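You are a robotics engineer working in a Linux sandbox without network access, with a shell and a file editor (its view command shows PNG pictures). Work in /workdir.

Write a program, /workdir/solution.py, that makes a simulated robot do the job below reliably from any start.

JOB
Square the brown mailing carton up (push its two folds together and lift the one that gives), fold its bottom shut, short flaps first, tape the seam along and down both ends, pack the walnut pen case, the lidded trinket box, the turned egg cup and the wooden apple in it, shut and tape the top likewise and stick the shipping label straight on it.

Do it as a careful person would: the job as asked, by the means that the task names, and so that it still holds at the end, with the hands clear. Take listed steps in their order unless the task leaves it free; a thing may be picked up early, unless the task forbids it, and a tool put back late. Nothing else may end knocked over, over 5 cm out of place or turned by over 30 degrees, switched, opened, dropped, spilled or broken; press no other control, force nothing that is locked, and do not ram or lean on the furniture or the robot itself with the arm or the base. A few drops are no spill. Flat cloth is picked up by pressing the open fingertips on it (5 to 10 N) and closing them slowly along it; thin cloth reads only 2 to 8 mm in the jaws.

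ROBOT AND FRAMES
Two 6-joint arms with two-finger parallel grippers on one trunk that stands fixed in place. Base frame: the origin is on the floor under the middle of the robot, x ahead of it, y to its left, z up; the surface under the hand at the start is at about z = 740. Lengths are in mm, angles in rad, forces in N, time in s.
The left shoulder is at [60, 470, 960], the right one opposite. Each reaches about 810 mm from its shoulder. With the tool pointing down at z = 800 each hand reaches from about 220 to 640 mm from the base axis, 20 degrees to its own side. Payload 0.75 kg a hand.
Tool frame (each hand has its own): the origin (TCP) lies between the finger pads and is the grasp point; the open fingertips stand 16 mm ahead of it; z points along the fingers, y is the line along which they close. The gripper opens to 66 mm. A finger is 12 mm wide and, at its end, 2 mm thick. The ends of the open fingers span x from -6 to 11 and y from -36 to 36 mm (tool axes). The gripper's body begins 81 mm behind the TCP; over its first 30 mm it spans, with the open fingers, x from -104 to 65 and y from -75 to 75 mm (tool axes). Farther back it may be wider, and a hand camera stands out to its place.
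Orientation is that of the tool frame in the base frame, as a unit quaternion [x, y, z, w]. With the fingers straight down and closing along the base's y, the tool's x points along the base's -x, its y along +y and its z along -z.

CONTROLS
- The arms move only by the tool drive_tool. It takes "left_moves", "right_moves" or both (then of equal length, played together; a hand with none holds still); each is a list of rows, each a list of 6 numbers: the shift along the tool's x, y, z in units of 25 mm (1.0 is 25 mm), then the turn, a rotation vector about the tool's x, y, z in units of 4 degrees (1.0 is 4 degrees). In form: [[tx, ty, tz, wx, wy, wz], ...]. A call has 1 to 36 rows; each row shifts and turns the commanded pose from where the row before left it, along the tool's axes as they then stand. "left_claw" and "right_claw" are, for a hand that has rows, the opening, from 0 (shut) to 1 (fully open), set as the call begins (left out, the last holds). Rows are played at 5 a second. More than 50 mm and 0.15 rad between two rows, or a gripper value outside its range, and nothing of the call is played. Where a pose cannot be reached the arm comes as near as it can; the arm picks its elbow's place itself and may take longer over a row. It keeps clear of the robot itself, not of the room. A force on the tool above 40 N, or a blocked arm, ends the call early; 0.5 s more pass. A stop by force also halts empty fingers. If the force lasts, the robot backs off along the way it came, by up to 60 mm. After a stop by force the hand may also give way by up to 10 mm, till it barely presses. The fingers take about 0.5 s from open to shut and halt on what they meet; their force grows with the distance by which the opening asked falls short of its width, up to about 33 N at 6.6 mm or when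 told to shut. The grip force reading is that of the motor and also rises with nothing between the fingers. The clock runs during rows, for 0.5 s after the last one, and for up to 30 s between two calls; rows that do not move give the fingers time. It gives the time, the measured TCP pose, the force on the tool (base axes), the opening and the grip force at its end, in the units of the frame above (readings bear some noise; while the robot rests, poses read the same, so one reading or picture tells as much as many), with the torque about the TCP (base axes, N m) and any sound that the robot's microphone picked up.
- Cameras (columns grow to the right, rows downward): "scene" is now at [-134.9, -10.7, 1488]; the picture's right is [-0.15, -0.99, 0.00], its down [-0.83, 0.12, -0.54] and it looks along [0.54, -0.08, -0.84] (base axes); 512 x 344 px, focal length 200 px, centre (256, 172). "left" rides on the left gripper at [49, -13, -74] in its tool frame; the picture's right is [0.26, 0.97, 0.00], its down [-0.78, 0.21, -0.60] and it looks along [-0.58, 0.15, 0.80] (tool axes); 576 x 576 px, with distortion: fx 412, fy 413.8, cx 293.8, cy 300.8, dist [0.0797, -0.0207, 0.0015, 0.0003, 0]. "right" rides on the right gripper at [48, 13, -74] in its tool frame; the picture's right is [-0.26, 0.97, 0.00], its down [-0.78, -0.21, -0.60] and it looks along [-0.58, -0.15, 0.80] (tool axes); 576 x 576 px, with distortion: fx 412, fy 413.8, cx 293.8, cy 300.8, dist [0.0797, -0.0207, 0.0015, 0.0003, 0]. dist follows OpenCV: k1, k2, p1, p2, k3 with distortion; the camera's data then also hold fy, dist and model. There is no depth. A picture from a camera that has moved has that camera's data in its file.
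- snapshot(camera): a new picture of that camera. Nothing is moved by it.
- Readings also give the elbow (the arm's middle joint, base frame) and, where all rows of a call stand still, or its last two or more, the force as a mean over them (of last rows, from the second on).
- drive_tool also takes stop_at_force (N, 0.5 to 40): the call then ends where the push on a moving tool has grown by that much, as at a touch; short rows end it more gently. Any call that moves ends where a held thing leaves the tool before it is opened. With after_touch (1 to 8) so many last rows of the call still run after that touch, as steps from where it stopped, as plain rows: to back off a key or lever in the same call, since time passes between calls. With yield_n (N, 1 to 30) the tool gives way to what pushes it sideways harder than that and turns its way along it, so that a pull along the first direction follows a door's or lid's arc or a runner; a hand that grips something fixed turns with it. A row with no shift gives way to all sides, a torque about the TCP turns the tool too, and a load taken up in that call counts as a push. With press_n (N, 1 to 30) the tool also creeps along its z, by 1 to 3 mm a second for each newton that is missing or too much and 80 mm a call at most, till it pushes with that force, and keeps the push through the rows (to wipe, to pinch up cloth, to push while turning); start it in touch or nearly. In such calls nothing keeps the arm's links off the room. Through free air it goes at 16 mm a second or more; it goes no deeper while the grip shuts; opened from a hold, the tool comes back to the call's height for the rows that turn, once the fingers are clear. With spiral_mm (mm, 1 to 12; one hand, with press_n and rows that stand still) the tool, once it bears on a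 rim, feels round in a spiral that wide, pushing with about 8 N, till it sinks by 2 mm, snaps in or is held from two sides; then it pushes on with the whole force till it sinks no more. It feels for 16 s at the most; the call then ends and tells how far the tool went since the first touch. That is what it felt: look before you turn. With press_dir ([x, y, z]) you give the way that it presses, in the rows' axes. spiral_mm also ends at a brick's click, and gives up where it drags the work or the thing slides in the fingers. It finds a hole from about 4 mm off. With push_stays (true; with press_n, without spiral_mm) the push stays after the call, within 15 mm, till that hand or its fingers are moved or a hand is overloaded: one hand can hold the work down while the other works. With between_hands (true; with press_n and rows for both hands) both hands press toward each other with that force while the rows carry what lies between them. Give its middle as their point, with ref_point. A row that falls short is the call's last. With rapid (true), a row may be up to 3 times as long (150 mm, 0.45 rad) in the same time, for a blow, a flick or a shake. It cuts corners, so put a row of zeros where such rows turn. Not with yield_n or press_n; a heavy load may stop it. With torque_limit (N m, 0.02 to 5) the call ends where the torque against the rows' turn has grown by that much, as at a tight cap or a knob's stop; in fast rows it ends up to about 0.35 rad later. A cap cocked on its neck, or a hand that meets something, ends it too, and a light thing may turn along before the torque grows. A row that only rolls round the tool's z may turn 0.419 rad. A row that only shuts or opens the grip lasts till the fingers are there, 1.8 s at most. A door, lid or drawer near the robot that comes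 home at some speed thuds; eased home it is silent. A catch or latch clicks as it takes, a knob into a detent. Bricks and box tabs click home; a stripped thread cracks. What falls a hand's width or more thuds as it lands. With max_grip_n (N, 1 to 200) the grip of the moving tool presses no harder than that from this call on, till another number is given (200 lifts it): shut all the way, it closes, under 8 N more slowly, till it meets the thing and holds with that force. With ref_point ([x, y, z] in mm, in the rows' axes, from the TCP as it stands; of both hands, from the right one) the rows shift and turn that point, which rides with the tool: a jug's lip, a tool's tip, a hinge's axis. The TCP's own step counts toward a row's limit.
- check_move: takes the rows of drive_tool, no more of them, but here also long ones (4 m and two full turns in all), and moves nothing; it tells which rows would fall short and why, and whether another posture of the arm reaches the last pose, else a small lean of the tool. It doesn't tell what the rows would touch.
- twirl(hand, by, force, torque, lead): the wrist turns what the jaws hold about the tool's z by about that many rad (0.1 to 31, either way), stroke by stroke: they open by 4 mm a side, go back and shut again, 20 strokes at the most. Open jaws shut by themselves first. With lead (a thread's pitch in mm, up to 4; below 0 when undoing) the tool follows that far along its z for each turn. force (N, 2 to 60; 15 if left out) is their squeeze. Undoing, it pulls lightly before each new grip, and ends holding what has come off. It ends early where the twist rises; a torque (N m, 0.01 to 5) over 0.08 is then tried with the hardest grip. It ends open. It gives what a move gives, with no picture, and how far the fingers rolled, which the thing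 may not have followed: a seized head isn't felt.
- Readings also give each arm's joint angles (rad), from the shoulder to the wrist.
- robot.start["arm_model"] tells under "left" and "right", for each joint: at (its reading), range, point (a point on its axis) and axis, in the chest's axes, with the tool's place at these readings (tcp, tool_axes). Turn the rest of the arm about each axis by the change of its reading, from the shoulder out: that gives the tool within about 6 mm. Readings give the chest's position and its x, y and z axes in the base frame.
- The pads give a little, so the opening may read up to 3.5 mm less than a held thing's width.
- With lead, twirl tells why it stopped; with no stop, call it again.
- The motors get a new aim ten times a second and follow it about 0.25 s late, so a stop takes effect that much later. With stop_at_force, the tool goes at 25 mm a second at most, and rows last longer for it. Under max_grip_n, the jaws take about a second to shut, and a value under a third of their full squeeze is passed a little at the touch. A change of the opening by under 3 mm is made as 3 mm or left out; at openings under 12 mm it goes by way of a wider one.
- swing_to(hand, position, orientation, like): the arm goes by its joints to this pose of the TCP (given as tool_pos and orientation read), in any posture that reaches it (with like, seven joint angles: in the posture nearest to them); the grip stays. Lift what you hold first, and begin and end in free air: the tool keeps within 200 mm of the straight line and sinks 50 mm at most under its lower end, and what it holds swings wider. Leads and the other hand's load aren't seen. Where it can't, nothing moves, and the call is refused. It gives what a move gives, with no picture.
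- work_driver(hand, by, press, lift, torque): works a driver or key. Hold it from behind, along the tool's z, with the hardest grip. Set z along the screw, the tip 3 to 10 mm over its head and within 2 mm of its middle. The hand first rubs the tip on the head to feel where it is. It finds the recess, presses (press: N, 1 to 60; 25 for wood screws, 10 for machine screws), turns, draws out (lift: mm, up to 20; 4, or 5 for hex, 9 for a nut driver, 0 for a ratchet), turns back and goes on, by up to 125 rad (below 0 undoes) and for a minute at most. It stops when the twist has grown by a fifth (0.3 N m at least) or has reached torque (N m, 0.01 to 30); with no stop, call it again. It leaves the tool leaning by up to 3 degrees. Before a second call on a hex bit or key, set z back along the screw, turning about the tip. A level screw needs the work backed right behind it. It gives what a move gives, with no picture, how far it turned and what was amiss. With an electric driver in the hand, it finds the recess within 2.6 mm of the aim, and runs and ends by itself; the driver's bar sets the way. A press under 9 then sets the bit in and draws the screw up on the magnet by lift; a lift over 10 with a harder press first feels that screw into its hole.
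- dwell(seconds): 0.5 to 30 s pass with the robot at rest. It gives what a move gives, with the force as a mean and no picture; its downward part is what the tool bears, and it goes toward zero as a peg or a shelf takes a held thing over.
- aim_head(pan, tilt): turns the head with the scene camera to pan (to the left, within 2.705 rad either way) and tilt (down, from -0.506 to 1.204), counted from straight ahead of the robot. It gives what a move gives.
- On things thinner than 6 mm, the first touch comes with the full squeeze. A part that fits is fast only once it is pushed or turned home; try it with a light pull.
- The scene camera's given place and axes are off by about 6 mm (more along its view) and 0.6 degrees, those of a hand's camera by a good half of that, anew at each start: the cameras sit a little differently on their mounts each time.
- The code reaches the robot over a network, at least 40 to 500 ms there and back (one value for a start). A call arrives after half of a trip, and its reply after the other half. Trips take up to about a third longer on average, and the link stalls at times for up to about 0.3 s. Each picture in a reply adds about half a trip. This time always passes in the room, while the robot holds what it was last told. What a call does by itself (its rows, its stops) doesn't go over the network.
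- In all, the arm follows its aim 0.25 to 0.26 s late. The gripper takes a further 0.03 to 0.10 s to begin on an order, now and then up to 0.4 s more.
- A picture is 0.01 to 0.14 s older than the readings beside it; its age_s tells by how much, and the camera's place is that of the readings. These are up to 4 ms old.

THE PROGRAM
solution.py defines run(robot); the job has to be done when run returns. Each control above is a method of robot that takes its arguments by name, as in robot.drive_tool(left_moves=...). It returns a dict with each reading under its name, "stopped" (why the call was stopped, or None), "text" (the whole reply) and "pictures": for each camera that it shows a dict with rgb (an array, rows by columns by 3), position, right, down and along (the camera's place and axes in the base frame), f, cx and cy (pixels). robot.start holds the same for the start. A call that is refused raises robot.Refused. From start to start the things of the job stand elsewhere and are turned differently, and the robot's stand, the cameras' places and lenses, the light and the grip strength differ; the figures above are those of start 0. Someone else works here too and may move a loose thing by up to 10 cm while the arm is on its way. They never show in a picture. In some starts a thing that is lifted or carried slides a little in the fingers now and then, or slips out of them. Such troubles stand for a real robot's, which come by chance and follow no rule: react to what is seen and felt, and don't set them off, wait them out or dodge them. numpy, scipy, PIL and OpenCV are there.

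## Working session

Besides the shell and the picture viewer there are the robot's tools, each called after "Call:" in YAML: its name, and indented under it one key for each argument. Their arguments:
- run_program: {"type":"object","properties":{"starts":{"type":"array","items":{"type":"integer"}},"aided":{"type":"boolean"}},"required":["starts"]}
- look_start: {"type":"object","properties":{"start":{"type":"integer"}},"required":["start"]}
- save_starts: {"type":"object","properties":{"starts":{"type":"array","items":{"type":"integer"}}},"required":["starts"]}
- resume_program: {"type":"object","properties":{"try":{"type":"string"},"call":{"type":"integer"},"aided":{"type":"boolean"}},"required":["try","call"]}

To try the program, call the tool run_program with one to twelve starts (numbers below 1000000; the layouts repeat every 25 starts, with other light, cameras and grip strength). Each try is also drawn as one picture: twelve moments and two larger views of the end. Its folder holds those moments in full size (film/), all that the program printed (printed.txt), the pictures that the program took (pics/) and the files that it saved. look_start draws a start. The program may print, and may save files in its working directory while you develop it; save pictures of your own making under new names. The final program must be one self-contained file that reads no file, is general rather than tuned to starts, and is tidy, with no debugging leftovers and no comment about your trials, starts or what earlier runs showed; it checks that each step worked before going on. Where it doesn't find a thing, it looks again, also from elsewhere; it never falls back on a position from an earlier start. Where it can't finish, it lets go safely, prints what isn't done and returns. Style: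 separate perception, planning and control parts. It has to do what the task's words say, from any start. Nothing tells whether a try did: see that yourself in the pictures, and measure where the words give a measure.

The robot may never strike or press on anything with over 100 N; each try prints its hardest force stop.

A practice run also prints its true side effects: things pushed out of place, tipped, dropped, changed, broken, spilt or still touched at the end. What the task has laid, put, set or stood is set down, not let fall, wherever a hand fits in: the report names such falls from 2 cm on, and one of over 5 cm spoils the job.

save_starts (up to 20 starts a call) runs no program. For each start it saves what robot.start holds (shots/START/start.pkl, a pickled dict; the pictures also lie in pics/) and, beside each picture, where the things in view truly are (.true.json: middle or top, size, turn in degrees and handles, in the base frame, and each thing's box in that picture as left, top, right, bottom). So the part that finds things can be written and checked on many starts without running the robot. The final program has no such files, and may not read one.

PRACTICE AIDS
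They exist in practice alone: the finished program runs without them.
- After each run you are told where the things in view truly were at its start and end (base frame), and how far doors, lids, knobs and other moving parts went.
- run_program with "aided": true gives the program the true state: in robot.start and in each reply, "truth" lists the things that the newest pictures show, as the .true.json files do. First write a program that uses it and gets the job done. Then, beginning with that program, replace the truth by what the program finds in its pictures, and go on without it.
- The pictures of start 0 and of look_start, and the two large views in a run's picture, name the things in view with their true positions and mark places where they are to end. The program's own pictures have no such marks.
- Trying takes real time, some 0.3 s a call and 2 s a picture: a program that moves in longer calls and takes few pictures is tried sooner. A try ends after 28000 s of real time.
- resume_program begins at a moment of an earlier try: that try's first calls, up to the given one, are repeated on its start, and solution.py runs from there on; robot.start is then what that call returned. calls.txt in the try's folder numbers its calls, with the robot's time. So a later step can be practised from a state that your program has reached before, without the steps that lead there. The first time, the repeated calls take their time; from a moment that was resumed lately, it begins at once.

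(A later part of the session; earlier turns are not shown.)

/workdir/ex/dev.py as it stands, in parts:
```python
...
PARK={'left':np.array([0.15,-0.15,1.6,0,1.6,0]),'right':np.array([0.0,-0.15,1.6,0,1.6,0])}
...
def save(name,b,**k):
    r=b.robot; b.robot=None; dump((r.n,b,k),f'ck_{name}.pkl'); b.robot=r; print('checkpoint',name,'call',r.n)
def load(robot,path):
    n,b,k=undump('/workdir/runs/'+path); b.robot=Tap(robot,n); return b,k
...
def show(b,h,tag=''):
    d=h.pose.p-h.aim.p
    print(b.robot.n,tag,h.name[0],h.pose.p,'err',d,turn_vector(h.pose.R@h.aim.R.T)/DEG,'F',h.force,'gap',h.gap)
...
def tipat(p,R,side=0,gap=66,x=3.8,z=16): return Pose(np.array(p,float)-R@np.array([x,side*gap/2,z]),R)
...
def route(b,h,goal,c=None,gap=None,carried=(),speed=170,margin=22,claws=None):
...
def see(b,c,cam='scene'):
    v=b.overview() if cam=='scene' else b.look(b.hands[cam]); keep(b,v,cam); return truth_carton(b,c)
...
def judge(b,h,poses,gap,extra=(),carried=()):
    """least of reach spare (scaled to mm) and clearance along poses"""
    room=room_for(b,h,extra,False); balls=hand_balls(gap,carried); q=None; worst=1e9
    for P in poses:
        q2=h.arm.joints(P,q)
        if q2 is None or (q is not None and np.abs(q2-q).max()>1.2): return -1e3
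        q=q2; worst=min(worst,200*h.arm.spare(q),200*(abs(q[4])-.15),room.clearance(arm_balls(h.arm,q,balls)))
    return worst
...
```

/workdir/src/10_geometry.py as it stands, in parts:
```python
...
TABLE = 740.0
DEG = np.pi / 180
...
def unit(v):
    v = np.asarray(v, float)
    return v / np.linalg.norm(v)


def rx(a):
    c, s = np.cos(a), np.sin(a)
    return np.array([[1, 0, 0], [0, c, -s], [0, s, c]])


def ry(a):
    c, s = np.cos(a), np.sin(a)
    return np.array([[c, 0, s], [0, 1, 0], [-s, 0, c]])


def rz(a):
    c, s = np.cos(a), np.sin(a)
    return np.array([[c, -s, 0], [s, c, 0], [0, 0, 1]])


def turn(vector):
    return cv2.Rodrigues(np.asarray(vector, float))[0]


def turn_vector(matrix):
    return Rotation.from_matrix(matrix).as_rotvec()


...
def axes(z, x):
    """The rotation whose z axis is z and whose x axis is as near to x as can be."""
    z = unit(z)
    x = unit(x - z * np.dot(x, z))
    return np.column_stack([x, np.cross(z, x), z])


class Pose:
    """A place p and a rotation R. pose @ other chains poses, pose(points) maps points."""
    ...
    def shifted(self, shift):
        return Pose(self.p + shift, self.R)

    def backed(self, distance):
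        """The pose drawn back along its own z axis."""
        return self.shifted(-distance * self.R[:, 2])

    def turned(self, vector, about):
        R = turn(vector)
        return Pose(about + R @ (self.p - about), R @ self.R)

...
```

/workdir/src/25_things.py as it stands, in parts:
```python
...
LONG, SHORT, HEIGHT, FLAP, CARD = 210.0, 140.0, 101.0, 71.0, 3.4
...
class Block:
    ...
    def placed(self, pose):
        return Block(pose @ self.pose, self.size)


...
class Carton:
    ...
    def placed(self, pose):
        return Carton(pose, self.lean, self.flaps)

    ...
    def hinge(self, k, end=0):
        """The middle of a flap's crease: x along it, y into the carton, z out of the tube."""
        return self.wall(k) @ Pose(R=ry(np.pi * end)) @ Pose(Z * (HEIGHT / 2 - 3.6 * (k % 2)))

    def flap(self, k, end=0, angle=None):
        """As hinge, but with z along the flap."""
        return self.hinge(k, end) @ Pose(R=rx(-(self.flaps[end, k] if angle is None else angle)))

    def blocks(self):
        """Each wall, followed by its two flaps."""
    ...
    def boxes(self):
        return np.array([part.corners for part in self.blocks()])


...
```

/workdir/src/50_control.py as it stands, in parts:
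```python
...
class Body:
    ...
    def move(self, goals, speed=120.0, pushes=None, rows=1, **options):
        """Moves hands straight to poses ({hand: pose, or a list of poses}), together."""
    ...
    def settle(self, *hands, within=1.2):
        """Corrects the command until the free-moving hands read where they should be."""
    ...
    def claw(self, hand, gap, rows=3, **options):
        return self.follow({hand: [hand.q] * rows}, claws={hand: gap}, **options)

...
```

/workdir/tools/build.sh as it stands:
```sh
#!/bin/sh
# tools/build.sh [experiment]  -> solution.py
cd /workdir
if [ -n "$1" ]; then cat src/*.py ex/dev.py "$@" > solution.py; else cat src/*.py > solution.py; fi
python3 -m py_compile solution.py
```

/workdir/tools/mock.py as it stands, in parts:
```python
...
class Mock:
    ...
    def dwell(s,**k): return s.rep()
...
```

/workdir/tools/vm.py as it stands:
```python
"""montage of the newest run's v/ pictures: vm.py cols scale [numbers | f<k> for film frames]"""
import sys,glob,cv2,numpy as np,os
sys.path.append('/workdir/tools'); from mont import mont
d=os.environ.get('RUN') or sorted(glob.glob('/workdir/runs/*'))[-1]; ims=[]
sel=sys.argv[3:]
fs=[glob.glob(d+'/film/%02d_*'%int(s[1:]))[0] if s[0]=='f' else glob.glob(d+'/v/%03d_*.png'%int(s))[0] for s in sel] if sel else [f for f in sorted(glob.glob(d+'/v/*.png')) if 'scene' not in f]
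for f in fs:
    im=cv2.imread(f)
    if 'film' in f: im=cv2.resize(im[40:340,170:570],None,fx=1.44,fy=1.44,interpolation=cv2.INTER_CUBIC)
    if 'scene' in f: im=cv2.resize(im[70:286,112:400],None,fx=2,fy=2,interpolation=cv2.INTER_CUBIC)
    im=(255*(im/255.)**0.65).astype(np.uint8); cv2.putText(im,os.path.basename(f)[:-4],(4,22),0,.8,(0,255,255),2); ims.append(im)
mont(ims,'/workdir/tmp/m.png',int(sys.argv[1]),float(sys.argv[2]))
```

Call:
resume_program:
  try: "030_start4"
  call: 78
  aided: true

```text
start 4: the program ran to its end; ended at 256 s after 65 calls; force stops 0; side effects: order carton right is still touched; order carton left is still touched; picture: runs/031_start4/film.png
truly, at the start (base frame, mm): brown mailing carton middle [405.0, -150.0, 742.0], turned -90.0 degrees; walnut pen case middle [667.0, -227.0, 753.0], turned -71.0 degrees; brown mailing carton inside top [360.0, -150.0, 813.0], turned -90.0 degrees; lidded trinket box middle [514.0, 12.0, 761.0], turned -66.0 degrees; turned egg cup middle [420.0, 12.0, 761.0], turned 89.0 degrees; wooden apple middle [360.0, 170.0, 760.0], turned -154.0 degrees; shipping label middle [598.0, 80.0, 815.0], turned -90.0 degrees; brown mailing carton front bottom flap middle [319.0, -150.0, 742.0], turned to 0.0 degrees (shut 90.0, open 0.0); brown mailing carton back bottom flap middle [319.0, -290.0, 751.0], turned to 0.0 degrees (shut 90.0, open 0.0); brown mailing carton back wall middle [405.0, -290.0, 751.0], turned to 178.0 degrees (shut 90.0, open 0.0); brown mailing carton left bottom flap middle [323.0, -115.0, 748.0], turned to 0.0 degrees (shut 90.0, open 0.0); brown mailing carton left wall middle [405.0, -115.0, 748.0], turned to 2.0 degrees (shut 90.0, open 0.0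); brown mailing carton front top flap middle [491.0, -150.0, 742.0], turned to 0.0 degrees (shut 90.0, open 0.0); brown mailing carton back top flap middle [491.0, -290.0, 751.0], turned to 0.0 degrees (shut 90.0, open 0.0); brown mailing carton left top flap middle [487.0, -115.0, 748.0], turned to 0.0 degrees (shut 90.0, open 0.0); red tape gun middle [434.0, -526.0, 769.0], turned 10.0 degrees
truly, at the end (base frame, mm): brown mailing carton middle [402.0, -124.0, 742.0], turned -70.0 degrees; walnut pen case middle [667.0, -227.0, 753.0], turned -71.0 degrees; lidded trinket box middle [517.0, 31.0, 761.0], turned -61.0 degrees; turned egg cup middle [424.0, 37.0, 761.0], turned 88.0 degrees; wooden apple middle [360.0, 170.0, 760.0], turned -154.0 degrees; shipping label middle [598.0, 80.0, 815.0], turned -90.0 degrees; brown mailing carton right wall middle [439.0, -225.0, 814.0], turned to 89.8 degrees (shut 90.0, open 0.0); brown mailing carton left wall middle [366.0, -24.0, 814.0], turned to 89.8 degrees (shut 90.0, open 0.0); brown mailing carton right bottom flap middle [361.0, -252.0, 813.0], turned to 1.4 degrees (shut 90.0, open 0.0); brown mailing carton left top flap middle [443.0, 3.0, 814.0], turned to 1.4 degrees (shut 90.0, open 0.0); brown mailing carton left bottom flap middle [288.0, -52.0, 814.0], turned to 0.0 degrees (shut 90.0, open 0.0); brown mailing carton right top flap middle [516.0, -197.0, 813.0], turned to -0.0 degrees (shut 90.0, open 0.0); brown mailing carton back wall middle [402.0, -125.0, 885.0], turned to 90.2 degrees (shut 90.0, open 0.0); brown mailing carton back top flap middle [483.0, -95.0, 885.0], turned to 0.0 degrees (shut 90.0, open 0.0); brown mailing carton back bottom flap middle [321.0, -154.0, 885.0], turned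 to 1.4 degrees (shut 90.0, open 0.0); brown mailing carton front bottom flap middle [321.0, -154.0, 742.0], turned to 0.5 degrees (shut 90.0, open 0.0)
truly, parts that move: brown mailing carton front bottom flap turns from 90 (shut) to 0 (open) degrees: 0 at the start, 0 to 0.5 on the way, 0.5 at the end; brown mailing carton back bottom flap turns from 90 (shut) to 0 (open) degrees: 0 at the start, 0 to 1.4 on the way, 1.4 at the end; brown mailing carton back wall turns from 90 (shut) to 0 (open) degrees: 178 at the start, 45 to 178 on the way, 90.2 at the end; brown mailing carton left bottom flap turns from 90 (shut) to 0 (open) degrees: 0 at the start, 0 to 0 on the way, 0 at the end; brown mailing carton left wall turns from 90 (shut) to 0 (open) degrees: 2 at the start, 2 to 135 on the way, 89.8 at the end; brown mailing carton front top flap turns from 90 (shut) to 0 (open) degrees: 0 at the start, 0 to 0 on the way, 0 at the end; brown mailing carton back top flap turns from 90 (shut) to 0 (open) degrees: 0 at the start, 0 to 0 on the way, 0 at the end; brown mailing carton left top flap turns from 90 (shut) to 0 (open) degrees: 0 at the start, 0 to 2 on the way, 1.4 at the end
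queeze l [420.6   3.3 843. ] err [-1.7  1.1 -2.6] [ 0.2  0.2 -0.1] F [-5.1 22.1  4.7] gap 49.8
113 squeeze r [ 433.9 -249.5  844.5] err [-0.8 -3.2 -1.2] [ 0.3  0.5 -0.5] F [  0.6 -18.8   4.1] gap 50.2
114 up l [420.4   2.9 856.1] err [-1.9  0.6 -4.5] [ 0.6  0.1 -0. ] F [ 1.8 11.8 -5.1] gap 49.8
114 up r [ 434.2 -248.3  860.8] err [-0.5 -2.   0.1] [ 0.   0.5 -0.4] F [  3.3 -14.5  -2.8] gap 50.2
0 15 50 0
115 carton [ 430.2 -122.9  827. ] x [  4.7 -99.9   1. ] z [-99.9  -4.7  -0. ] lean 89.8 [[0, 1, 1, 0], [0, 0, 0, 1]] miss 0.3 11
119 carton [ 430.4 -121.9  813.8] x [  5.3 -99.9   0. ] z [-99.9  -5.3   0.2] lean 90.1 [[0, 1, 1, 0], [0, 0, 0, 1]] miss 0.7 11
left judge 9.094366321417358
right judge 12.95696578162201
123 free l [423.9   5.5 847.1] err [ 0.3 -0.8 -0.4] [ 0.1 -0.2  0.2] F [-3.3  1.2  2.2] gap 49.8
123 free r [ 436.7 -250.2  847.5] err [-0.6 -0.1 -0.2] [-0.  -0.1  0.2] F [-2.7  0.7  2.4] gap 50.2
124 squeeze l [437.9   2.4 847.4] err [14.   0.  -0.1] [-0.1 -0.1  1.2] F [-3.3 11.4  4.7] gap 49.8
124 squeeze r [ 444.3 -249.6  847.2] err [ 7.2 -3.5 -0.5] [ 0.2  0.1 -1.5] F [-1.3 -9.4  2.7] gap 50.2
125 up l [439.5   3.6 856.7] err [15.7  1.2 -5.9] [0.4 0.4 1.8] F [ 3.1  7.7 -4.7] gap 49.8
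125 up r [ 443.7 -249.1  861.5] err [ 6.6 -3.  -1.2] [-0.   0.2 -2.2] F [ 2.6 -9.7 -4.3] gap 50.2
0 8 50 1
126 carton [ 441.2 -124.4  825.5] x [   2.  -100.     2.3] z [-100.    -2.     0.1] lean 88.8 [[0, 1, 1, 0], [0, 0, 0, 1]] miss 0.5 11
130 carton [ 419.5 -122.1  813.9] x [  9.8 -99.5  -0.2] z [-99.5  -9.8  -0.6] lean 89.9 [[0, 1, 1, 0], [0, 0, 0, 1]] miss 0.7 11
left judge 9.755685464453009
right judge 12.953175519264938
136 free l [408.8   6.5 847.7] err [ 2.   0.8 -0.2] [ 0.1 -0.1 -0.3] F [-3.1 12.   2.4] gap 0.0
136 free r [ 429.9 -249.4  846.4] err [-2.1  0.5 -1.2] [ 0.3  0.1 -0.1] F [ 2.7 -9.7 -3.3] gap 0.0
137 squeeze l [412.8   5.6 847.7] err [ 5.6  3.9 -0.2] [0.1 0.1 0.6] F [-6.1 25.4  5.2] gap 0.0
137 squeeze r [ 430.3 -251.1  846.9] err [-1.4 -5.2 -0.7] [ 0.   0.2 -0.9] F [  1.6 -22.1  -3.4] gap 0.0
138 up l [410.6   6.5 854.5] err [ 3.4  4.8 -8.4] [0.7 0.3 0.2] F [ 1.5 15.9 -5.3] gap 0.0
138 up r [ 431.7 -250.1  861.6] err [-0.  -4.2 -1. ] [ 0.1  0.1 -1. ] F [  3.7 -17.8  -2.6] gap 0.0
0 8 0 0
139 carton [ 421.6 -121.7  824.9] x [ 30.7 -95.1   4.5] z [-95.2 -30.7   0.5] lean 87.2 [[0, 1, 1, 0], [0, 0, 0, 1]] miss 0.7 11
143 carton [ 409.5 -122.2  813.8] x [ 35.2 -93.6  -0. ] z [-93.6 -35.2  -0.1] lean 89.8 [[0, 1, 1, 0], [0, 0, 0, 1]] miss 0.7 11
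```

```bash
cd /workdir && head -45 runs/031_start4/printed.txt | grep -v judge
```

```text
86 free l [420.2  -1.4 848.8] err [-0.3 -0.6  1.2] [-0.3 -0.3  0.1] F [ 1.5 -0.5  1.7] gap 49.8
86 free r [ 431.6 -257.9  846.6] err [ 0.4 -0.6 -0.8] [-0.1  0.   0.2] F [-2.1  0.3  1.9] gap 50.2
87 squeeze l [422.3  -4.3 848. ] err [1.5 0.5 0.4] [-0.   0.1  0.7] F [-2.6 11.8  1.5] gap 49.8
87 squeeze r [ 434.1 -255.   846.4] err [ 3.  -1.7 -1. ] [ 0.1 -0.2 -0.2] F [-2.1 -9.2  1.9] gap 50.2
88 up l [420.   -3.3 863.3] err [-0.7  1.5  0.6] [0.2 0.2 0.6] F [ 2.4  4.7 -4.6] gap 49.8
88 up r [ 432.2 -254.   861.8] err [ 1.1 -0.6 -0.6] [ 0.1  0.1 -0.3] F [ 3.1 -7.7 -4. ] gap 50.2
0 7 50 0
89 carton [ 427.2 -128.9  829. ] x [  4.4 -99.9   0.1] z [-99.9  -4.4   0. ] lean 89.4 [[0, 2, 1, 0], [0, 0, 0, 1]] miss 0.9 11
93 carton [ 427.4 -129.   813.6] x [  4.4 -99.9  -0.2] z [-99.9  -4.4   0.2] lean 89.5 [[0, 2, 1, 0], [0, 0, 0, 1]] miss 0.7 11
99 free l [421.9  -0.4 850. ] err [0.1 0.7 2.8] [0.3 0.2 0.1] F [-0.6  0.3 -2.4] gap 49.8
99 free r [ 432.9 -256.5  847.1] err [-0.3  0.4  0.3] [ 0.   0.3 -0.1] F [ 3.3  0.1 -2.8] gap 50.2
100 squeeze l [422.6  -5.4 852.3] err [ 0.7 -0.4  5.1] [-0.3 -0.4  0.1] F [-3.3 11.   6.5] gap 49.8
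100 squeeze r [ 434.  -255.4  847.3] err [ 1.  -2.5  0.5] [-0.1  0.1 -0.6] F [  0.4 -10.2  -3.2] gap 50.2
101 up l [421.4  -4.6 861.5] err [-0.5  0.5 -0.7] [ 0.1 -0.1 -0. ] F [ 3.6  3.8 -2.9] gap 49.8
101 up r [ 432.7 -254.1  861.1] err [-0.3 -1.1 -0.7] [ 0.   0.2 -0.1] F [ 2.9 -5.3 -4.2] gap 50.2
15 7 50 0
102 carton [ 427.  -124.2  825.2] x [  4.5 -99.9   2.7] z [-99.9  -4.5   0.5] lean 79.1 [[0, 2, 1, 0], [0, 0, 0, 1]] miss 0.6 11
106 carton [ 428.5 -122.   811.9] x [  5.  -99.9   0.1] z [-99.9  -5.    0.2] lean 77.4 [[0, 2, 1, 0], [0, 0, 0, 1]] miss 0.7 11
112 free l [421.2   6.3 845.3] err [-1.   0.1 -0.3] [ 0.1  0.  -0.1] F [ 0.9 -0.4  0.6] gap 49.8
112 free r [ 434.  -250.1  845. ] err [-0.8  0.2 -0.7] [ 0.1  0.5 -0.1] F [-0.1 -0.2  1.1] gap 50.2
113 squeeze l [420.6   3.3 843. ] err [-1.7  1.1 -2.6] [ 0.2  0.2 -0.1] F [-5.1 22.1  4.7] gap 49.8
113 squeeze r [ 433.9 -249.5  844.5] err [-0.8 -3.2 -1.2] [ 0.3  0.5 -0.5] F [  0.6 -18.8   4.1] gap 50.2
114 up l [420.4   2.9 856.1] err [-1.9  0.6 -4.5] [ 0.6  0.1 -0. ] F [ 1.8 11.8 -5.1] gap 49.8
114 up r [ 434.2 -248.3  860.8] err [-0.5 -2.   0.1] [ 0.   0.5 -0.4] F [  3.3 -14.5  -2.8] gap 50.2
0 15 50 0
115 carton [ 430.2 -122.9  827. ] x [  4.7 -99.9   1. ] z [-99.9  -4.7  -0. ] lean 89.8 [[0, 1, 1, 0], [0, 0, 0, 1]] miss 0.3 11
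119 carton [ 430.4 -121.9  813.8] x [  5.3 -99.9   0. ] z [-99.9  -5.3   0.2] lean 90.1 [[0, 1, 1, 0], [0, 0, 0, 1]] miss 0.7 11
123 free l [423.9   5.5 847.1] err [ 0.3 -0.8 -0.4] [ 0.1 -0.2  0.2] F [-3.3  1.2  2.2] gap 49.8
123 free r [ 436.7 -250.2  847.5] err [-0.6 -0.1 -0.2] [-0.  -0.1  0.2] F [-2.7  0.7  2.4] gap 50.2
124 squeeze l [437.9   2.4 847.4] err [14.   0.  -0.1] [-0.1 -0.1  1.2] F [-3.3 11.4  4.7] gap 49.8
124 squeeze r [ 444.3 -249.6  847.2] err [ 7.2 -3.5 -0.5] [ 0.2  0.1 -1.5] F [-1.3 -9.4  2.7] gap 50.2
125 up l [439.5   3.6 856.7] err [15.7  1.2 -5.9] [0.4 0.4 1.8] F [ 3.1  7.7 -4.7] gap 49.8
125 up r [ 443.7 -249.1  861.5] err [ 6.6 -3.  -1.2] [-0.   0.2 -2.2] F [ 2.6 -9.7 -4.3] gap 50.2
0 8 50 1
126 carton [ 441.2 -124.4  825.5] x [   2.  -100.     2.3] z [-100.    -2.     0.1] lean 88.8 [[0, 1, 1, 0], [0, 0, 0, 1]] miss 0.5 11
130 carton [ 419.5 -122.1  813.9] x [  9.8 -99.5  -0.2] z [-99.5  -9.8  -0.6] lean 89.9 [[0, 1, 1, 0], [0, 0, 0, 1]] miss 0.7 11
```

```bash
cd /workdir
cat >> ex/dev.py <<'E'

def carry_path(P0,P1,corners,clear=50,steps=9,vec=None):
    """carton poses from P0 to P1, lowest corner clear above the table in between"""
    vec=turn_vector(P1.R@P0.R.T) if vec is None else vec; rest=turn_vector(P1.R@(turn(vec)@P0.R).T); mid=[]
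    for s in np.linspace(0,1,steps):
        P=Pose(P0.p+(P1.p-P0.p)*s,turn(rest*s)@turn(vec*s)@P0.R); mid.append(P.shifted(Z*(TABLE+clear-P(corners)[:,2].min())))
    return [P0]+mid+[P1]
def best(b,h,cands,gap,extra=(),carried=(),cap=30):
    top=(-1e9,None,None)
    for tag,cost,way in cands:
        if cap-cost<top[0]: continue
        s=min(judge(b,h,way,gap,extra,carried),cap)-cost
        if s>top[0]: top=(s,way,tag)
    print(h.name,'best %.0f'%top[0],top[2]); return top[1]
def leaning(lean,az,roll): return axes(-Z*np.cos(lean*DEG)-np.sin(lean*DEG)*rz(az*DEG)[:,0],rz(roll*DEG)[:,0])
def flap_stroke(c,k,angles,radii,R,s=0,end=0):
    """closed tips on the outer face"""
    out=[]
    for a,r in zip(angles,radii):
        F=c.flap(k,end,a*DEG); n=-F.R[:,1]
        out.append(tipat(F([s,-CARD,r])+n*(4.6*abs(n@R[:,0])+2*abs(n@R[:,1])),R))
    return out
E
cat > ex/e13.py <<'E'
def run(robot):
    b,k=load(robot,'030_start4/ck_square.pkl'); c=k['c']; L,R=b.left,b.right
    route(b,L,PARK['left'],c)
    P1=Pose([365,-90,TABLE+121.5],rz(np.pi)); local=c.placed(Pose()); corners=local.boxes().reshape(-1,3)
    path=carry_path(c.pose,P1,corners,45)
    def cands():
        for sg in (1,-1):
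            G=local.hinge(2)@Pose([0,-CARD/2,-3],axes(-Z,sg*X))
            yield sg,0,[(path[0]@G).backed(100)]+[P@G for P in path]+[(P1@G).backed(100)]
    way=best(b,R,cands(),40)
    route(b,R,way[0],c,gap=40); b.move({R:way[1]},80); b.settle(R); show(b,R); b.claw(R,0); show(b,R)
    b.move({R:way[2]},60); see(b,c); b.move({R:way[3:-2]},120); see(b,c.placed(path[-2])); b.move({R:way[-2].shifted(2*Z)},40); b.settle(R); c=see(b,c.placed(P1))
    b.claw(R,30); b.move({R:way[-1]},80); c=see(b,c); save('stand',b,c=c)
    for kk in (3,1):
        A=[-15,0,20,40,60,80,90,100,110,120,130,138]; rr=[55,52,48,44,40,36,35,35.5,37,40,45,50]
        others=[p for i,p in enumerate(c.blocks()) if i!=3*kk+1]
        def cands():
            for lean,az in [(0,0)]+list(itertools.product((12,24),range(0,360,45))):
                for roll in range(0,360,30):
                    w=flap_stroke(c,kk,A,rr,leaning(lean,az,roll)); yield (lean,az,roll),lean*.05,[w[0].shifted(30*Z)]+w
        way=best(b,R,cands(),0,others,cap=15)
        route(b,R,way[0],c,gap=0); b.move({R:way[1:8]},60); see(b,c); b.move({R:way[8:]},30); show(b,R); see(b,c); b.robot.dwell(seconds=4)
        b.move({R:[way[7],way[7].shifted(60*Z)]},60); c=see(b,c)
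    b.robot.dwell(seconds=20); c=see(b,c); save('short',b,c=c)
E
sh tools/build.sh ex/e13.py && time python3 tools/mock.py
```

```text
right best -22 1
goal clearance right -22
checkpoint stand call 99
right best 0 (12, 180, 90)
right best 2 (12, 180, 240)
checkpoint short call 118
mock ok, time 57.79999999999998
real	0m2.638s
user	0m2.540s
sys	0m0.132s
```

```bash
cd /workdir && python3 - <<'E'
s=open('ex/e13.py').read()
s=s.replace("yield sg,0,[(path[0]@G).backed(100)]+[P@G for P in path]+[(P1@G).backed(100)]",
"""g=path[0]@G; ax=unit(np.cross(Z,g.R[:,2]))
            yield sg,0,[g.backed(d).turned(ax*t*DEG,g.backed(d)([0,0,16])) for d,t in ((105,30),(50,18))]+[P@G for P in path]+[(P1@G).backed(100)]""")
s=s.replace("way=best(b,R,cands(),40)","way=best(b,R,cands(),56)").replace("route(b,R,way[0],c,gap=40); b.move({R:way[1]},80)","route(b,R,way[0],c,gap=56); way=way[1:]; b.move({R:way[:2]},80)")
open('ex/e13.py','w').write(s)
E
sh tools/build.sh ex/e13.py && time python3 tools/mock.py
```

```text
right best 18 1
checkpoint stand call 99
right best 0 (12, 180, 90)
right best 2 (12, 180, 240)
checkpoint short call 118
mock ok, time 57.79999999999998
real	0m2.441s
user	0m2.561s
sys	0m0.053s
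```

Call:
resume_program:
  try: "030_start4"
  call: 78
  aided: true

```text
start 4: the program ran to its end; ended at 255 s after 33 calls; force stops 0; side effects: none; picture: runs/032_start4/film.png
truly, at the start (base frame, mm): brown mailing carton middle [405.0, -150.0, 742.0], turned -90.0 degrees; walnut pen case middle [667.0, -227.0, 753.0], turned -71.0 degrees; brown mailing carton inside top [360.0, -150.0, 813.0], turned -90.0 degrees; lidded trinket box middle [514.0, 12.0, 761.0], turned -66.0 degrees; turned egg cup middle [420.0, 12.0, 761.0], turned 89.0 degrees; wooden apple middle [360.0, 170.0, 760.0], turned -154.0 degrees; shipping label middle [598.0, 80.0, 815.0], turned -90.0 degrees; brown mailing carton front bottom flap middle [319.0, -150.0, 742.0], turned to 0.0 degrees (shut 90.0, open 0.0); brown mailing carton back bottom flap middle [319.0, -290.0, 751.0], turned to 0.0 degrees (shut 90.0, open 0.0); brown mailing carton back wall middle [405.0, -290.0, 751.0], turned to 178.0 degrees (shut 90.0, open 0.0); brown mailing carton left bottom flap middle [323.0, -115.0, 748.0], turned to 0.0 degrees (shut 90.0, open 0.0); brown mailing carton left wall middle [405.0, -115.0, 748.0], turned to 2.0 degrees (shut 90.0, open 0.0); brown mailing carton front top flap middle [491.0, -150.0, 742.0], turned to 0.0 degrees (shut 90.0, open 0.0); brown mailing carton back top flap middle [491.0, -290.0, 751.0], turned to 0.0 degrees (shut 90.0, open 0.0); brown mailing carton left top flap middle [487.0, -115.0, 748.0], turned to 0.0 degrees (shut 90.0, open 0.0); red tape gun middle [434.0, -526.0, 769.0], turned 10.0 degrees
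truly, at the end (base frame, mm): brown mailing carton middle [433.0, -19.0, 861.0], turned 179.0 degrees; brown mailing carton inside top [432.0, -91.0, 906.0], turned 179.0 degrees; lidded trinket box middle [517.0, 31.0, 761.0], turned -61.0 degrees; turned egg cup middle [424.0, 37.0, 761.0], turned 88.0 degrees; wooden apple middle [360.0, 170.0, 760.0], turned -154.0 degrees; shipping label middle [598.0, 80.0, 815.0], turned -90.0 degrees; brown mailing carton right bottom flap middle [325.0, -89.0, 944.0], turned to 1.4 degrees (shut 90.0, open 0.0); brown mailing carton right wall middle [324.0, -90.0, 861.0], turned to 88.6 degrees (shut 90.0, open 0.0); brown mailing carton back bottom flap middle [428.0, -162.0, 948.0], turned to 0.8 degrees (shut 90.0, open 0.0); brown mailing carton front bottom flap middle [433.0, -19.0, 948.0], turned to 0.1 degrees (shut 90.0, open 0.0); brown mailing carton back wall middle [428.0, -162.0, 861.0], turned to 91.4 degrees (shut 90.0, open 0.0); brown mailing carton right top flap middle [324.0, -89.0, 779.0], turned to -0.0 degrees (shut 90.0, open 0.0); brown mailing carton left bottom flap middle [502.0, -91.0, 914.0], turned to 80.3 degrees (shut 90.0, open 0.0); brown mailing carton back top flap middle [428.0, -163.0, 775.0], turned to -0.2 degrees (shut 90.0, open 0.0); brown mailing carton left wall middle [537.0, -92.0, 861.0], turned to 88.6 degrees (shut 90.0, open 0.0); brown mailing carton left top flap middle [537.0, -92.0, 779.0], turned to 1.3 degrees (shut 90.0, open 0.0)
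truly, parts that move: brown mailing carton front bottom flap turns from 90 (shut) to 0 (open) degrees: 0 at the start, 0 to 0.2 on the way, 0.1 at the end; brown mailing carton back bottom flap turns from 90 (shut) to 0 (open) degrees: 0 at the start, 0 to 1.7 on the way, 0.8 at the end; brown mailing carton back wall turns from 90 (shut) to 0 (open) degrees: 178 at the start, 45 to 178 on the way, 91.4 at the end; brown mailing carton left bottom flap turns from 90 (shut) to 0 (open) degrees: 0 at the start, 0 to 136.8 on the way, 80.3 at the end; brown mailing carton left wall turns from 90 (shut) to 0 (open) degrees: 2 at the start, 2 to 135 on the way, 88.6 at the end; brown mailing carton front top flap turns from 90 (shut) to 0 (open) degrees: 0 at the start, 0 to 2.2 on the way, 1.5 at the end; brown mailing carton back top flap turns from 90 (shut) to 0 (open) degrees: 0 at the start, -0.7 to 0.6 on the way, -0.2 at the end; brown mailing carton left top flap turns from 90 (shut) to 0 (open) degrees: 0 at the start, 0 to 2 on the way, 1.3 at the end
right best 18 1
81  r [ 379.3 -128.2  885.7] err [0.9 0.6 0.3] [ 0.3 -0.3  0. ] F [-0.2 -1.3  1.7] gap 55.9
82  r [ 379.4 -128.2  885.5] err [1.  0.6 0.1] [ 0.3 -0.3 -0. ] F [-1.4 -1.9  1.5] gap 2.7
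84 carton [ 427.9 -130.   858.4] x [  4.1 -99.9   0.5] z [-99.9  -4.1   0.1] lean 90.5 [[0, 2, 2, 0], [1, 0, 0, 1]] miss 0.7 10
86 carton [365.7 -90.7 904.3] x [-100.    -0.6   -0.4] z [ -0.4   0.6 100. ] lean 90.4 [[0, 2, 2, 0], [0, 0, 0, 1]] miss 0.7 10
89 carton [366.  -91.1 861.9] x [-100.    -1.1    0.1] z [  0.1   0.2 100. ] lean 90.3 [[0, 2, 2, 0], [0, 0, 0, 1]] miss 0.7 10
92 carton [366.  -91.2 861.4] x [-100.    -1.4    0. ] z [  0.  -0. 100.] lean 90.2 [[0, 2, 2, 0], [0, 0, 0, 1]] miss 0.6 10
checkpoint stand call 92
right best -0 (24, 180, 120)
96 carton [362.5 -91.  861.2] x [-100.    -1.8    0.2] z [  0.2   0.  100. ] lean 92.5 [[0, 1, 1, 80], [2, 0, 0, 1]] miss 1.7 10
97  r [429.7 -93.7 891.3] err [0.7 0.1 1.6] [ 0.4 -0.6  0.1] F [-0.3 -1.   5.3] gap 0.0
98 carton [362.6 -91.8 861.2] x [-100.    -1.8    0.3] z [  0.3   0.  100. ] lean 92.5 [[0, 2, 1, 136], [2, 0, 1, 1]] miss 2.8 10
101 carton [376.  -90.9 861.2] x [-99.9  -3.2   0.2] z [  0.2   0.1 100. ] lean 91.3 [[0, 1, 1, 80], [0, 0, 1, 1]] miss 1.5 10
right best 3 (12, 180, 240)
104 carton [431.7 -89.2 861.1] x [-100.    -0.6    0.2] z [  0.2   0.  100. ] lean 89.4 [[0, 2, 1, 80], [1, 0, 1, 1]] miss 1.5 11
105  r [309.6 -87.2 898.7] err [1.4 1.6 7. ] [ 0.3 -1.3  1. ] F [-2.4 -0.4 14.8] gap 0.0
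106 carton [437.3 -87.2 861.1] x [-100.    -0.3    0.2] z [  0.2  -0.  100. ] lean 88.6 [[0, 3, 1, 80], [2, 0, -1, 1]] miss 1.5 11
109 carton [437.4 -88.  861.1] x [-100.    -0.     0.3] z [  0.3   0.  100. ] lean 88.6 [[0, 1, 1, 80], [2, 0, 0, 1]] miss 1.5 11
111 carton [437.4 -88.  861.1] x [-100.    -0.     0.3] z [  0.3   0.  100. ] lean 88.6 [[0, 1, 1, 80], [2, 0, 0, 1]] miss 1.5 11
checkpoint short call 111
```

```bash
cd /workdir
cat >> ex/dev.py <<'E'
def tuck(c,k,deep,s=0,side=0,back=0,sg=1,end=0,d=30,lean=30,sign=1,first=-14):
    """closed fingers fold flap k (sign=-1: outward): first their sloping side on its edge, then the tips on its face"""
    H=c.hinge(k,end); out=[]; A=[first,0,15,30,lean+22]+list(np.linspace(lean+22,deep,7)[1:])
    for a in A:
        F=c.flap(k,end,sign*a*DEG); l=np.interp(a,[lean+22,95],[lean,-back])*DEG; sd=np.interp(a,[30,90],[0,side])*DEG
        R=H.R@ry(sd)@rx(-sign*l)@axes(-Z,sg*X); f=np.sign(R[:,1]@H.R[:,1])*sign; face=-CARD if sign>0 else 0
        if a<=lean+22: out.append(Pose(F([s,face,FLAP-1.5])-R@[3.8,f*(2+.41*d),16-d],R))
        else: out.append(Pose(F([s,face,FLAP-1.5-1.08*d])-R@[3.8,f*2,16],R))
    return out
E
cat > ex/e14.py <<'E'
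def run(robot):
    b,k=load(robot,'032_start4/ck_stand.pkl'); c=k['c']; L,R=b.left,b.right
    for kk,deep in ((3,152),(1,136)):
        others=[p for i,p in enumerate(c.blocks()) if i!=3*kk+1]
        def cands():
            for s,side,back,sg in itertools.product((-24,-12,0,12,24),(-20,-10,0,10,20),(-8,0,10,20),(1,-1)):
                w=tuck(c,kk,deep,s,side,back,sg); yield (s,side,back,sg),abs(s)*.1,[w[0].shifted(30*Z)]+w
        way=best(b,R,cands(),0,others,cap=15)
        route(b,R,way[0],c,gap=0); b.move({R:way[1:6]},50); see(b,c); b.move({R:way[6:]},50); show(b,R); see(b,c); b.robot.dwell(seconds=2)
        b.move({R:way[-2:6:-1]+[way[7].shifted(60*Z)]},60); c=see(b,c)
    save('short',b,c=c)
    W={}
    for h,kk in ((L,0),(R,2)):
        H=c.hinge(kk); W[h]=[]
        for a in (-25,-10,0,15,30,45,60,75,85,90):
            Rm=H.R@rx(np.interp(a,[0,90],[50,35])*DEG)@axes(-Z,-Y); W[h].append(tipat(c.flap(kk,0,a*DEG)([0,-CARD,45]),Rm,x=8.4 if a>30 else 3.8))
        print('judge',judge(b,h,W[h],50))
    for h in W: route(b,h,W[h][0],c,gap=50)
    for i,j in ((1,4),(4,6),(6,8),(8,10)):
        b.move({h:W[h][i:j] for h in W},40); show(b,L); show(b,R); c=see(b,c)
    b.move({h:W[h][-1] for h in W},rows=3,pushes={h:-5*Z for h in W}); show(b,L); show(b,R); c=see(b,c); save('long',b,c=c)
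E
sh tools/build.sh ex/e14.py && time python3 tools/mock.py
```

```text
right best 1 (12, 0, -8, -1)
right best 9 (12, 0, -8, -1)
checkpoint short call 108
judge 82.55298082172014
judge 131.55708544030728
checkpoint long call 121
mock ok, time 44.99999999999999
real	0m3.054s
user	0m3.029s
sys	0m0.085s
```

```bash
cd /workdir && sed -i 's/axes(-Z,-Y); W/axes(-Z,Y); W/; s/x=8.4 if a>30 else 3.8/x=-0.8 if a>50 else 8.4/' ex/e14.py && sh tools/build.sh ex/e14.py && time python3 tools/mock.py
```

```text
right best 1 (12, 0, -8, -1)
right best 9 (12, 0, -8, -1)
checkpoint short call 108
judge 86.7188109648069
judge 130.19464620277418
checkpoint long call 120
mock ok, time 40.49999999999999
real	0m2.803s
user	0m2.937s
sys	0m0.056s
```

Call:
resume_program:
  try: "032_start4"
  call: 92
  aided: true

```text
start 4: the program ran to its end; ended at 249 s after 28 calls; force stops 0; side effects: order carton back bottom is still touched; order carton front bottom is still touched; picture: runs/033_start4/film.png
truly, at the start (base frame, mm): brown mailing carton middle [405.0, -150.0, 742.0], turned -90.0 degrees; walnut pen case middle [667.0, -227.0, 753.0], turned -71.0 degrees; brown mailing carton inside top [360.0, -150.0, 813.0], turned -90.0 degrees; lidded trinket box middle [514.0, 12.0, 761.0], turned -66.0 degrees; turned egg cup middle [420.0, 12.0, 761.0], turned 89.0 degrees; wooden apple middle [360.0, 170.0, 760.0], turned -154.0 degrees; shipping label middle [598.0, 80.0, 815.0], turned -90.0 degrees; brown mailing carton front bottom flap middle [319.0, -150.0, 742.0], turned to 0.0 degrees (shut 90.0, open 0.0); brown mailing carton back bottom flap middle [319.0, -290.0, 751.0], turned to 0.0 degrees (shut 90.0, open 0.0); brown mailing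 carton back wall middle [405.0, -290.0, 751.0], turned to 178.0 degrees (shut 90.0, open 0.0); brown mailing carton left bottom flap middle [323.0, -115.0, 748.0], turned to 0.0 degrees (shut 90.0, open 0.0); brown mailing carton left wall middle [405.0, -115.0, 748.0], turned to 2.0 degrees (shut 90.0, open 0.0); brown mailing carton front top flap middle [491.0, -150.0, 742.0], turned to 0.0 degrees (shut 90.0, open 0.0); brown mailing carton back top flap middle [491.0, -290.0, 751.0], turned to 0.0 degrees (shut 90.0, open 0.0); brown mailing carton left top flap middle [487.0, -115.0, 748.0], turned to 0.0 degrees (shut 90.0, open 0.0); red tape gun middle [434.0, -526.0, 769.0], turned 10.0 degrees
truly, at the end (base frame, mm): brown mailing carton middle [411.0, -84.0, 872.0], turned -177.0 degrees; walnut pen case middle [667.0, -227.0, 753.0], turned -71.0 degrees; brown mailing carton inside top [409.0, -148.0, 927.0], turned -177.0 degrees; lidded trinket box middle [517.0, 31.0, 761.0], turned -61.0 degrees; turned egg cup middle [424.0, 37.0, 761.0], turned 88.0 degrees; wooden apple middle [360.0, 170.0, 760.0], turned -154.0 degrees; shipping label middle [598.0, 80.0, 815.0], turned -90.0 degrees; brown mailing carton front bottom flap middle [402.0, -67.0, 956.0], turned to -4.9 degrees (shut 90.0, open 0.0); brown mailing carton left bottom flap middle [440.0, -86.0, 959.0], turned to 5.7 degrees (shut 90.0, open 0.0); brown mailing carton back bottom flap middle [269.0, -117.0, 950.0], turned to -5.6 degrees (shut 90.0, open 0.0); brown mailing carton back wall middle [277.0, -127.0, 865.0], turned to 166.6 degrees (shut 90.0, open 0.0); brown mailing carton left wall middle [449.0, -102.0, 878.0], turned to 13.4 degrees (shut 90.0, open 0.0); brown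 mailing carton right bottom flap middle [232.0, -100.0, 939.0], turned to 6.3 degrees (shut 90.0, open 0.0); brown mailing carton right wall middle [239.0, -109.0, 858.0], turned to 13.4 degrees (shut 90.0, open 0.0); brown mailing carton left top flap middle [457.0, -114.0, 797.0], turned to 0.4 degrees (shut 90.0, open 0.0); brown mailing carton back top flap middle [286.0, -139.0, 780.0], turned to 0.8 degrees (shut 90.0, open 0.0)
truly, parts that move: brown mailing carton front bottom flap turns from 90 (shut) to 0 (open) degrees: 0 at the start, -4.9 to 2.9 on the way, -4.9 at the end; brown mailing carton back bottom flap turns from 90 (shut) to 0 (open) degrees: 0 at the start, -5.6 to 2.9 on the way, -5.6 at the end; brown mailing carton back wall turns from 90 (shut) to 0 (open) degrees: 178 at the start, 88.1 to 178 on the way, 166.6 at the end; brown mailing carton left bottom flap turns from 90 (shut) to 0 (open) degrees: 0 at the start, 0 to 31.2 on the way, 5.7 at the end; brown mailing carton left wall turns from 90 (shut) to 0 (open) degrees: 2 at the start, 2 to 91.9 on the way, 13.4 at the end; brown mailing carton front top flap turns from 90 (shut) to 0 (open) degrees: 0 at the start, 0 to 0 on the way, 0 at the end; brown mailing carton back top flap turns from 90 (shut) to 0 (open) degrees: 0 at the start, -0.9 to 1 on the way, 0.8 at the end; brown mailing carton left top flap turns from 90 (shut) to 0 (open) degrees: 0 at the start, 0 to 1.3 on the way, 0.4 at the end
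9  -3.6   0. ] z [  0.   -0.1 100. ] lean 90.1 [[0, 1, 1, 17], [0, 0, 0, 1]] miss 0.8 10
right best 9 (-12, 0, -8, 1)
103 carton [328.4 -93.5 861.1] x [-99.9  -3.5  -0.1] z [ -0.1  -0.2 100. ] lean 90.0 [[0, 40, 1, 17], [0, 0, 0, 1]] miss 1.1 11
104  r [237.4 -82.5 906.1] err [4.6 0.1 6.1] [ 0.8 -1.3 -0.4] F [ 0.9 -1.  14.9] gap 0.0
105 carton [362.3 -91.6 863.2] x [-99.9  -3.6  -1.9] z [ -1.9   0.1 100. ] lean 89.9 [[0, 21, 1, 17], [0, 0, -1, 1]] miss 0.9 11
108 carton [364.5 -92.1 861.2] x [-99.9  -3.6   0. ] z [  0.   -0.1 100. ] lean 89.9 [[0, 19, 1, 17], [0, 0, -1, 1]] miss 0.8 11
checkpoint short call 108
judge 87.7466705497978
judge 133.11674332990845
111  l [371.3  -4.2 960.8] err [9.5 8.9 0. ] [ 0.6 -0.8  0.7] F [-3.1 10.4  0.6] gap 50.2
111  r [ 376.  -184.3  958.7] err [  8.7 -13.1  -1.8] [-0.4 -0.9 -1. ] F [-2.  -8.3  0.3] gap 49.8
112 carton [364.2 -94.4 862.1] x [-99.9  -4.    0. ] z [  0.1  -1.  100. ] lean 89.7 [[3, 19, 3, 17], [0, 0, 0, 1]] miss 0.6 10
113  l [397.1  -4.2 946.9] err [34.6 30.5 -5.2] [ 1.8 -2.1  1.7] F [-3.8 23.4  0.2] gap 49.8
113  r [ 393.1 -186.6  947. ] err [ 26.6 -36.9  -5. ] [-1.7 -2.5 -2.8] F [ -2.3 -23.    1.5] gap 49.8
114 carton [365.9 -96.7 861.2] x [-100.    -1.7    0. ] z [  0.   0. 100.] lean 89.7 [[3, 19, 3, 17], [0, 0, 1, 1]] miss 0.8 10
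115 STOP stopped in row 4 (right hand): the arm was blocked (hand on something outside); the commanded pose is now the measured one
115  l [416.2  -4.8 936.6] err [0. 0. 0.] [0. 0. 0.] F [ 4.2 -3.5  0.2] gap 50.2
115  r [ 405.8 -188.3  935.8] err [0. 0. 0.] [0. 0. 0.] F [ 2.5  1.3 -0.1] gap 49.8
116 carton [377.9 -98.  861.2] x [-99.9   3.7  -0. ] z [ -0.  -0. 100.] lean 89.6 [[2, 19, 2, 17], [0, 0, 1, 1]] miss 0.8 10
117 STOP stopped in row 10 (right hand): the arm was blocked (hand on something outside); the commanded pose is now the measured one
117  l [428.2  -4.2 935.3] err [0. 0. 0.] [0. 0. 0.] F [ 2.9 -2.2 -0.2] gap 50.2
117  r [ 410.2 -187.5  926.1] err [0. 0. 0.] [0. 0. 0.] F [ 2.9  1.2 -0.6] gap 49.8
118 carton [383.1 -96.6 861.5] x [-99.9   4.9   0.1] z [  0.1  -0.1 100. ] lean 87.9 [[2, 19, 2, 17], [0, 0, 1, 1]] miss 0.8 10
119  l [366.1 -54.  927.8] err [ 2.7  4.7 -1. ] [ 0.4 -0.3  0.6] F [-3.1  4.3 -0.4] gap 50.2
119  r [ 365.8 -130.9  930. ] err [ 0.2 -5.2  1.4] [-0.3 -0.4 -0.1] F [-1.5 -3.2  1.3] gap 49.8
120 carton [ 350.2 -104.4  868.9] x [-99.   -8.4 -11. ] z [-12.4  17.8  97.6] lean 13.9 [[-5, 6, -6, 6], [0, 0, 1, 0]] miss 0.9 10
checkpoint long call 120
```

```bash
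cd /workdir && head -8 runs/033_start4/printed.txt; python3 tools/vm.py 4 0.45 $(ls runs/033_start4/v/*.png | head -6 | sed 's/.*\/\([0-9]*\)_.*/\1/') 112 120
```

```text
right best 1 (12, 0, -8, -1)
95 carton [346.8 -93.6 861.3] x [-100.    -1.6    0. ] z [  0.    0.2 100. ] lean 90.5 [[0, 1, 1, 31], [0, 0, 0, 1]] miss 0.9 10
96  r [455.1 -72.5 905.8] err [ 5.   1.8 12.6] [ 1.  -1.4  0.1] F [-0.8 -2.  11.9] gap 0.0
97 carton [324.9 -92.7 873.6] x [-99.2  -2.2  12.8] z [12.8  0.3 99.2] lean 90.3 [[0, 1, 1, 28], [0, 0, 0, 1]] miss 0.5 10
100 carton [309.8 -95.6 861.3] x [-99.9  -3.6   0. ] z [  0.   -0.1 100. ] lean 90.1 [[0, 1, 1, 17], [0, 0, 0, 1]] miss 0.8 10
right best 9 (-12, 0, -8, 1)
103 carton [328.4 -93.5 861.1] x [-99.9  -3.5  -0.1] z [ -0.1  -0.2 100. ] lean 90.0 [[0, 40, 1, 17], [0, 0, 0, 1]] miss 1.1 11
104  r [237.4 -82.5 906.1] err [4.6 0.1 6.1] [ 0.8 -1.3 -0.4] F [ 0.9 -1.  14.9] gap 0.0
```

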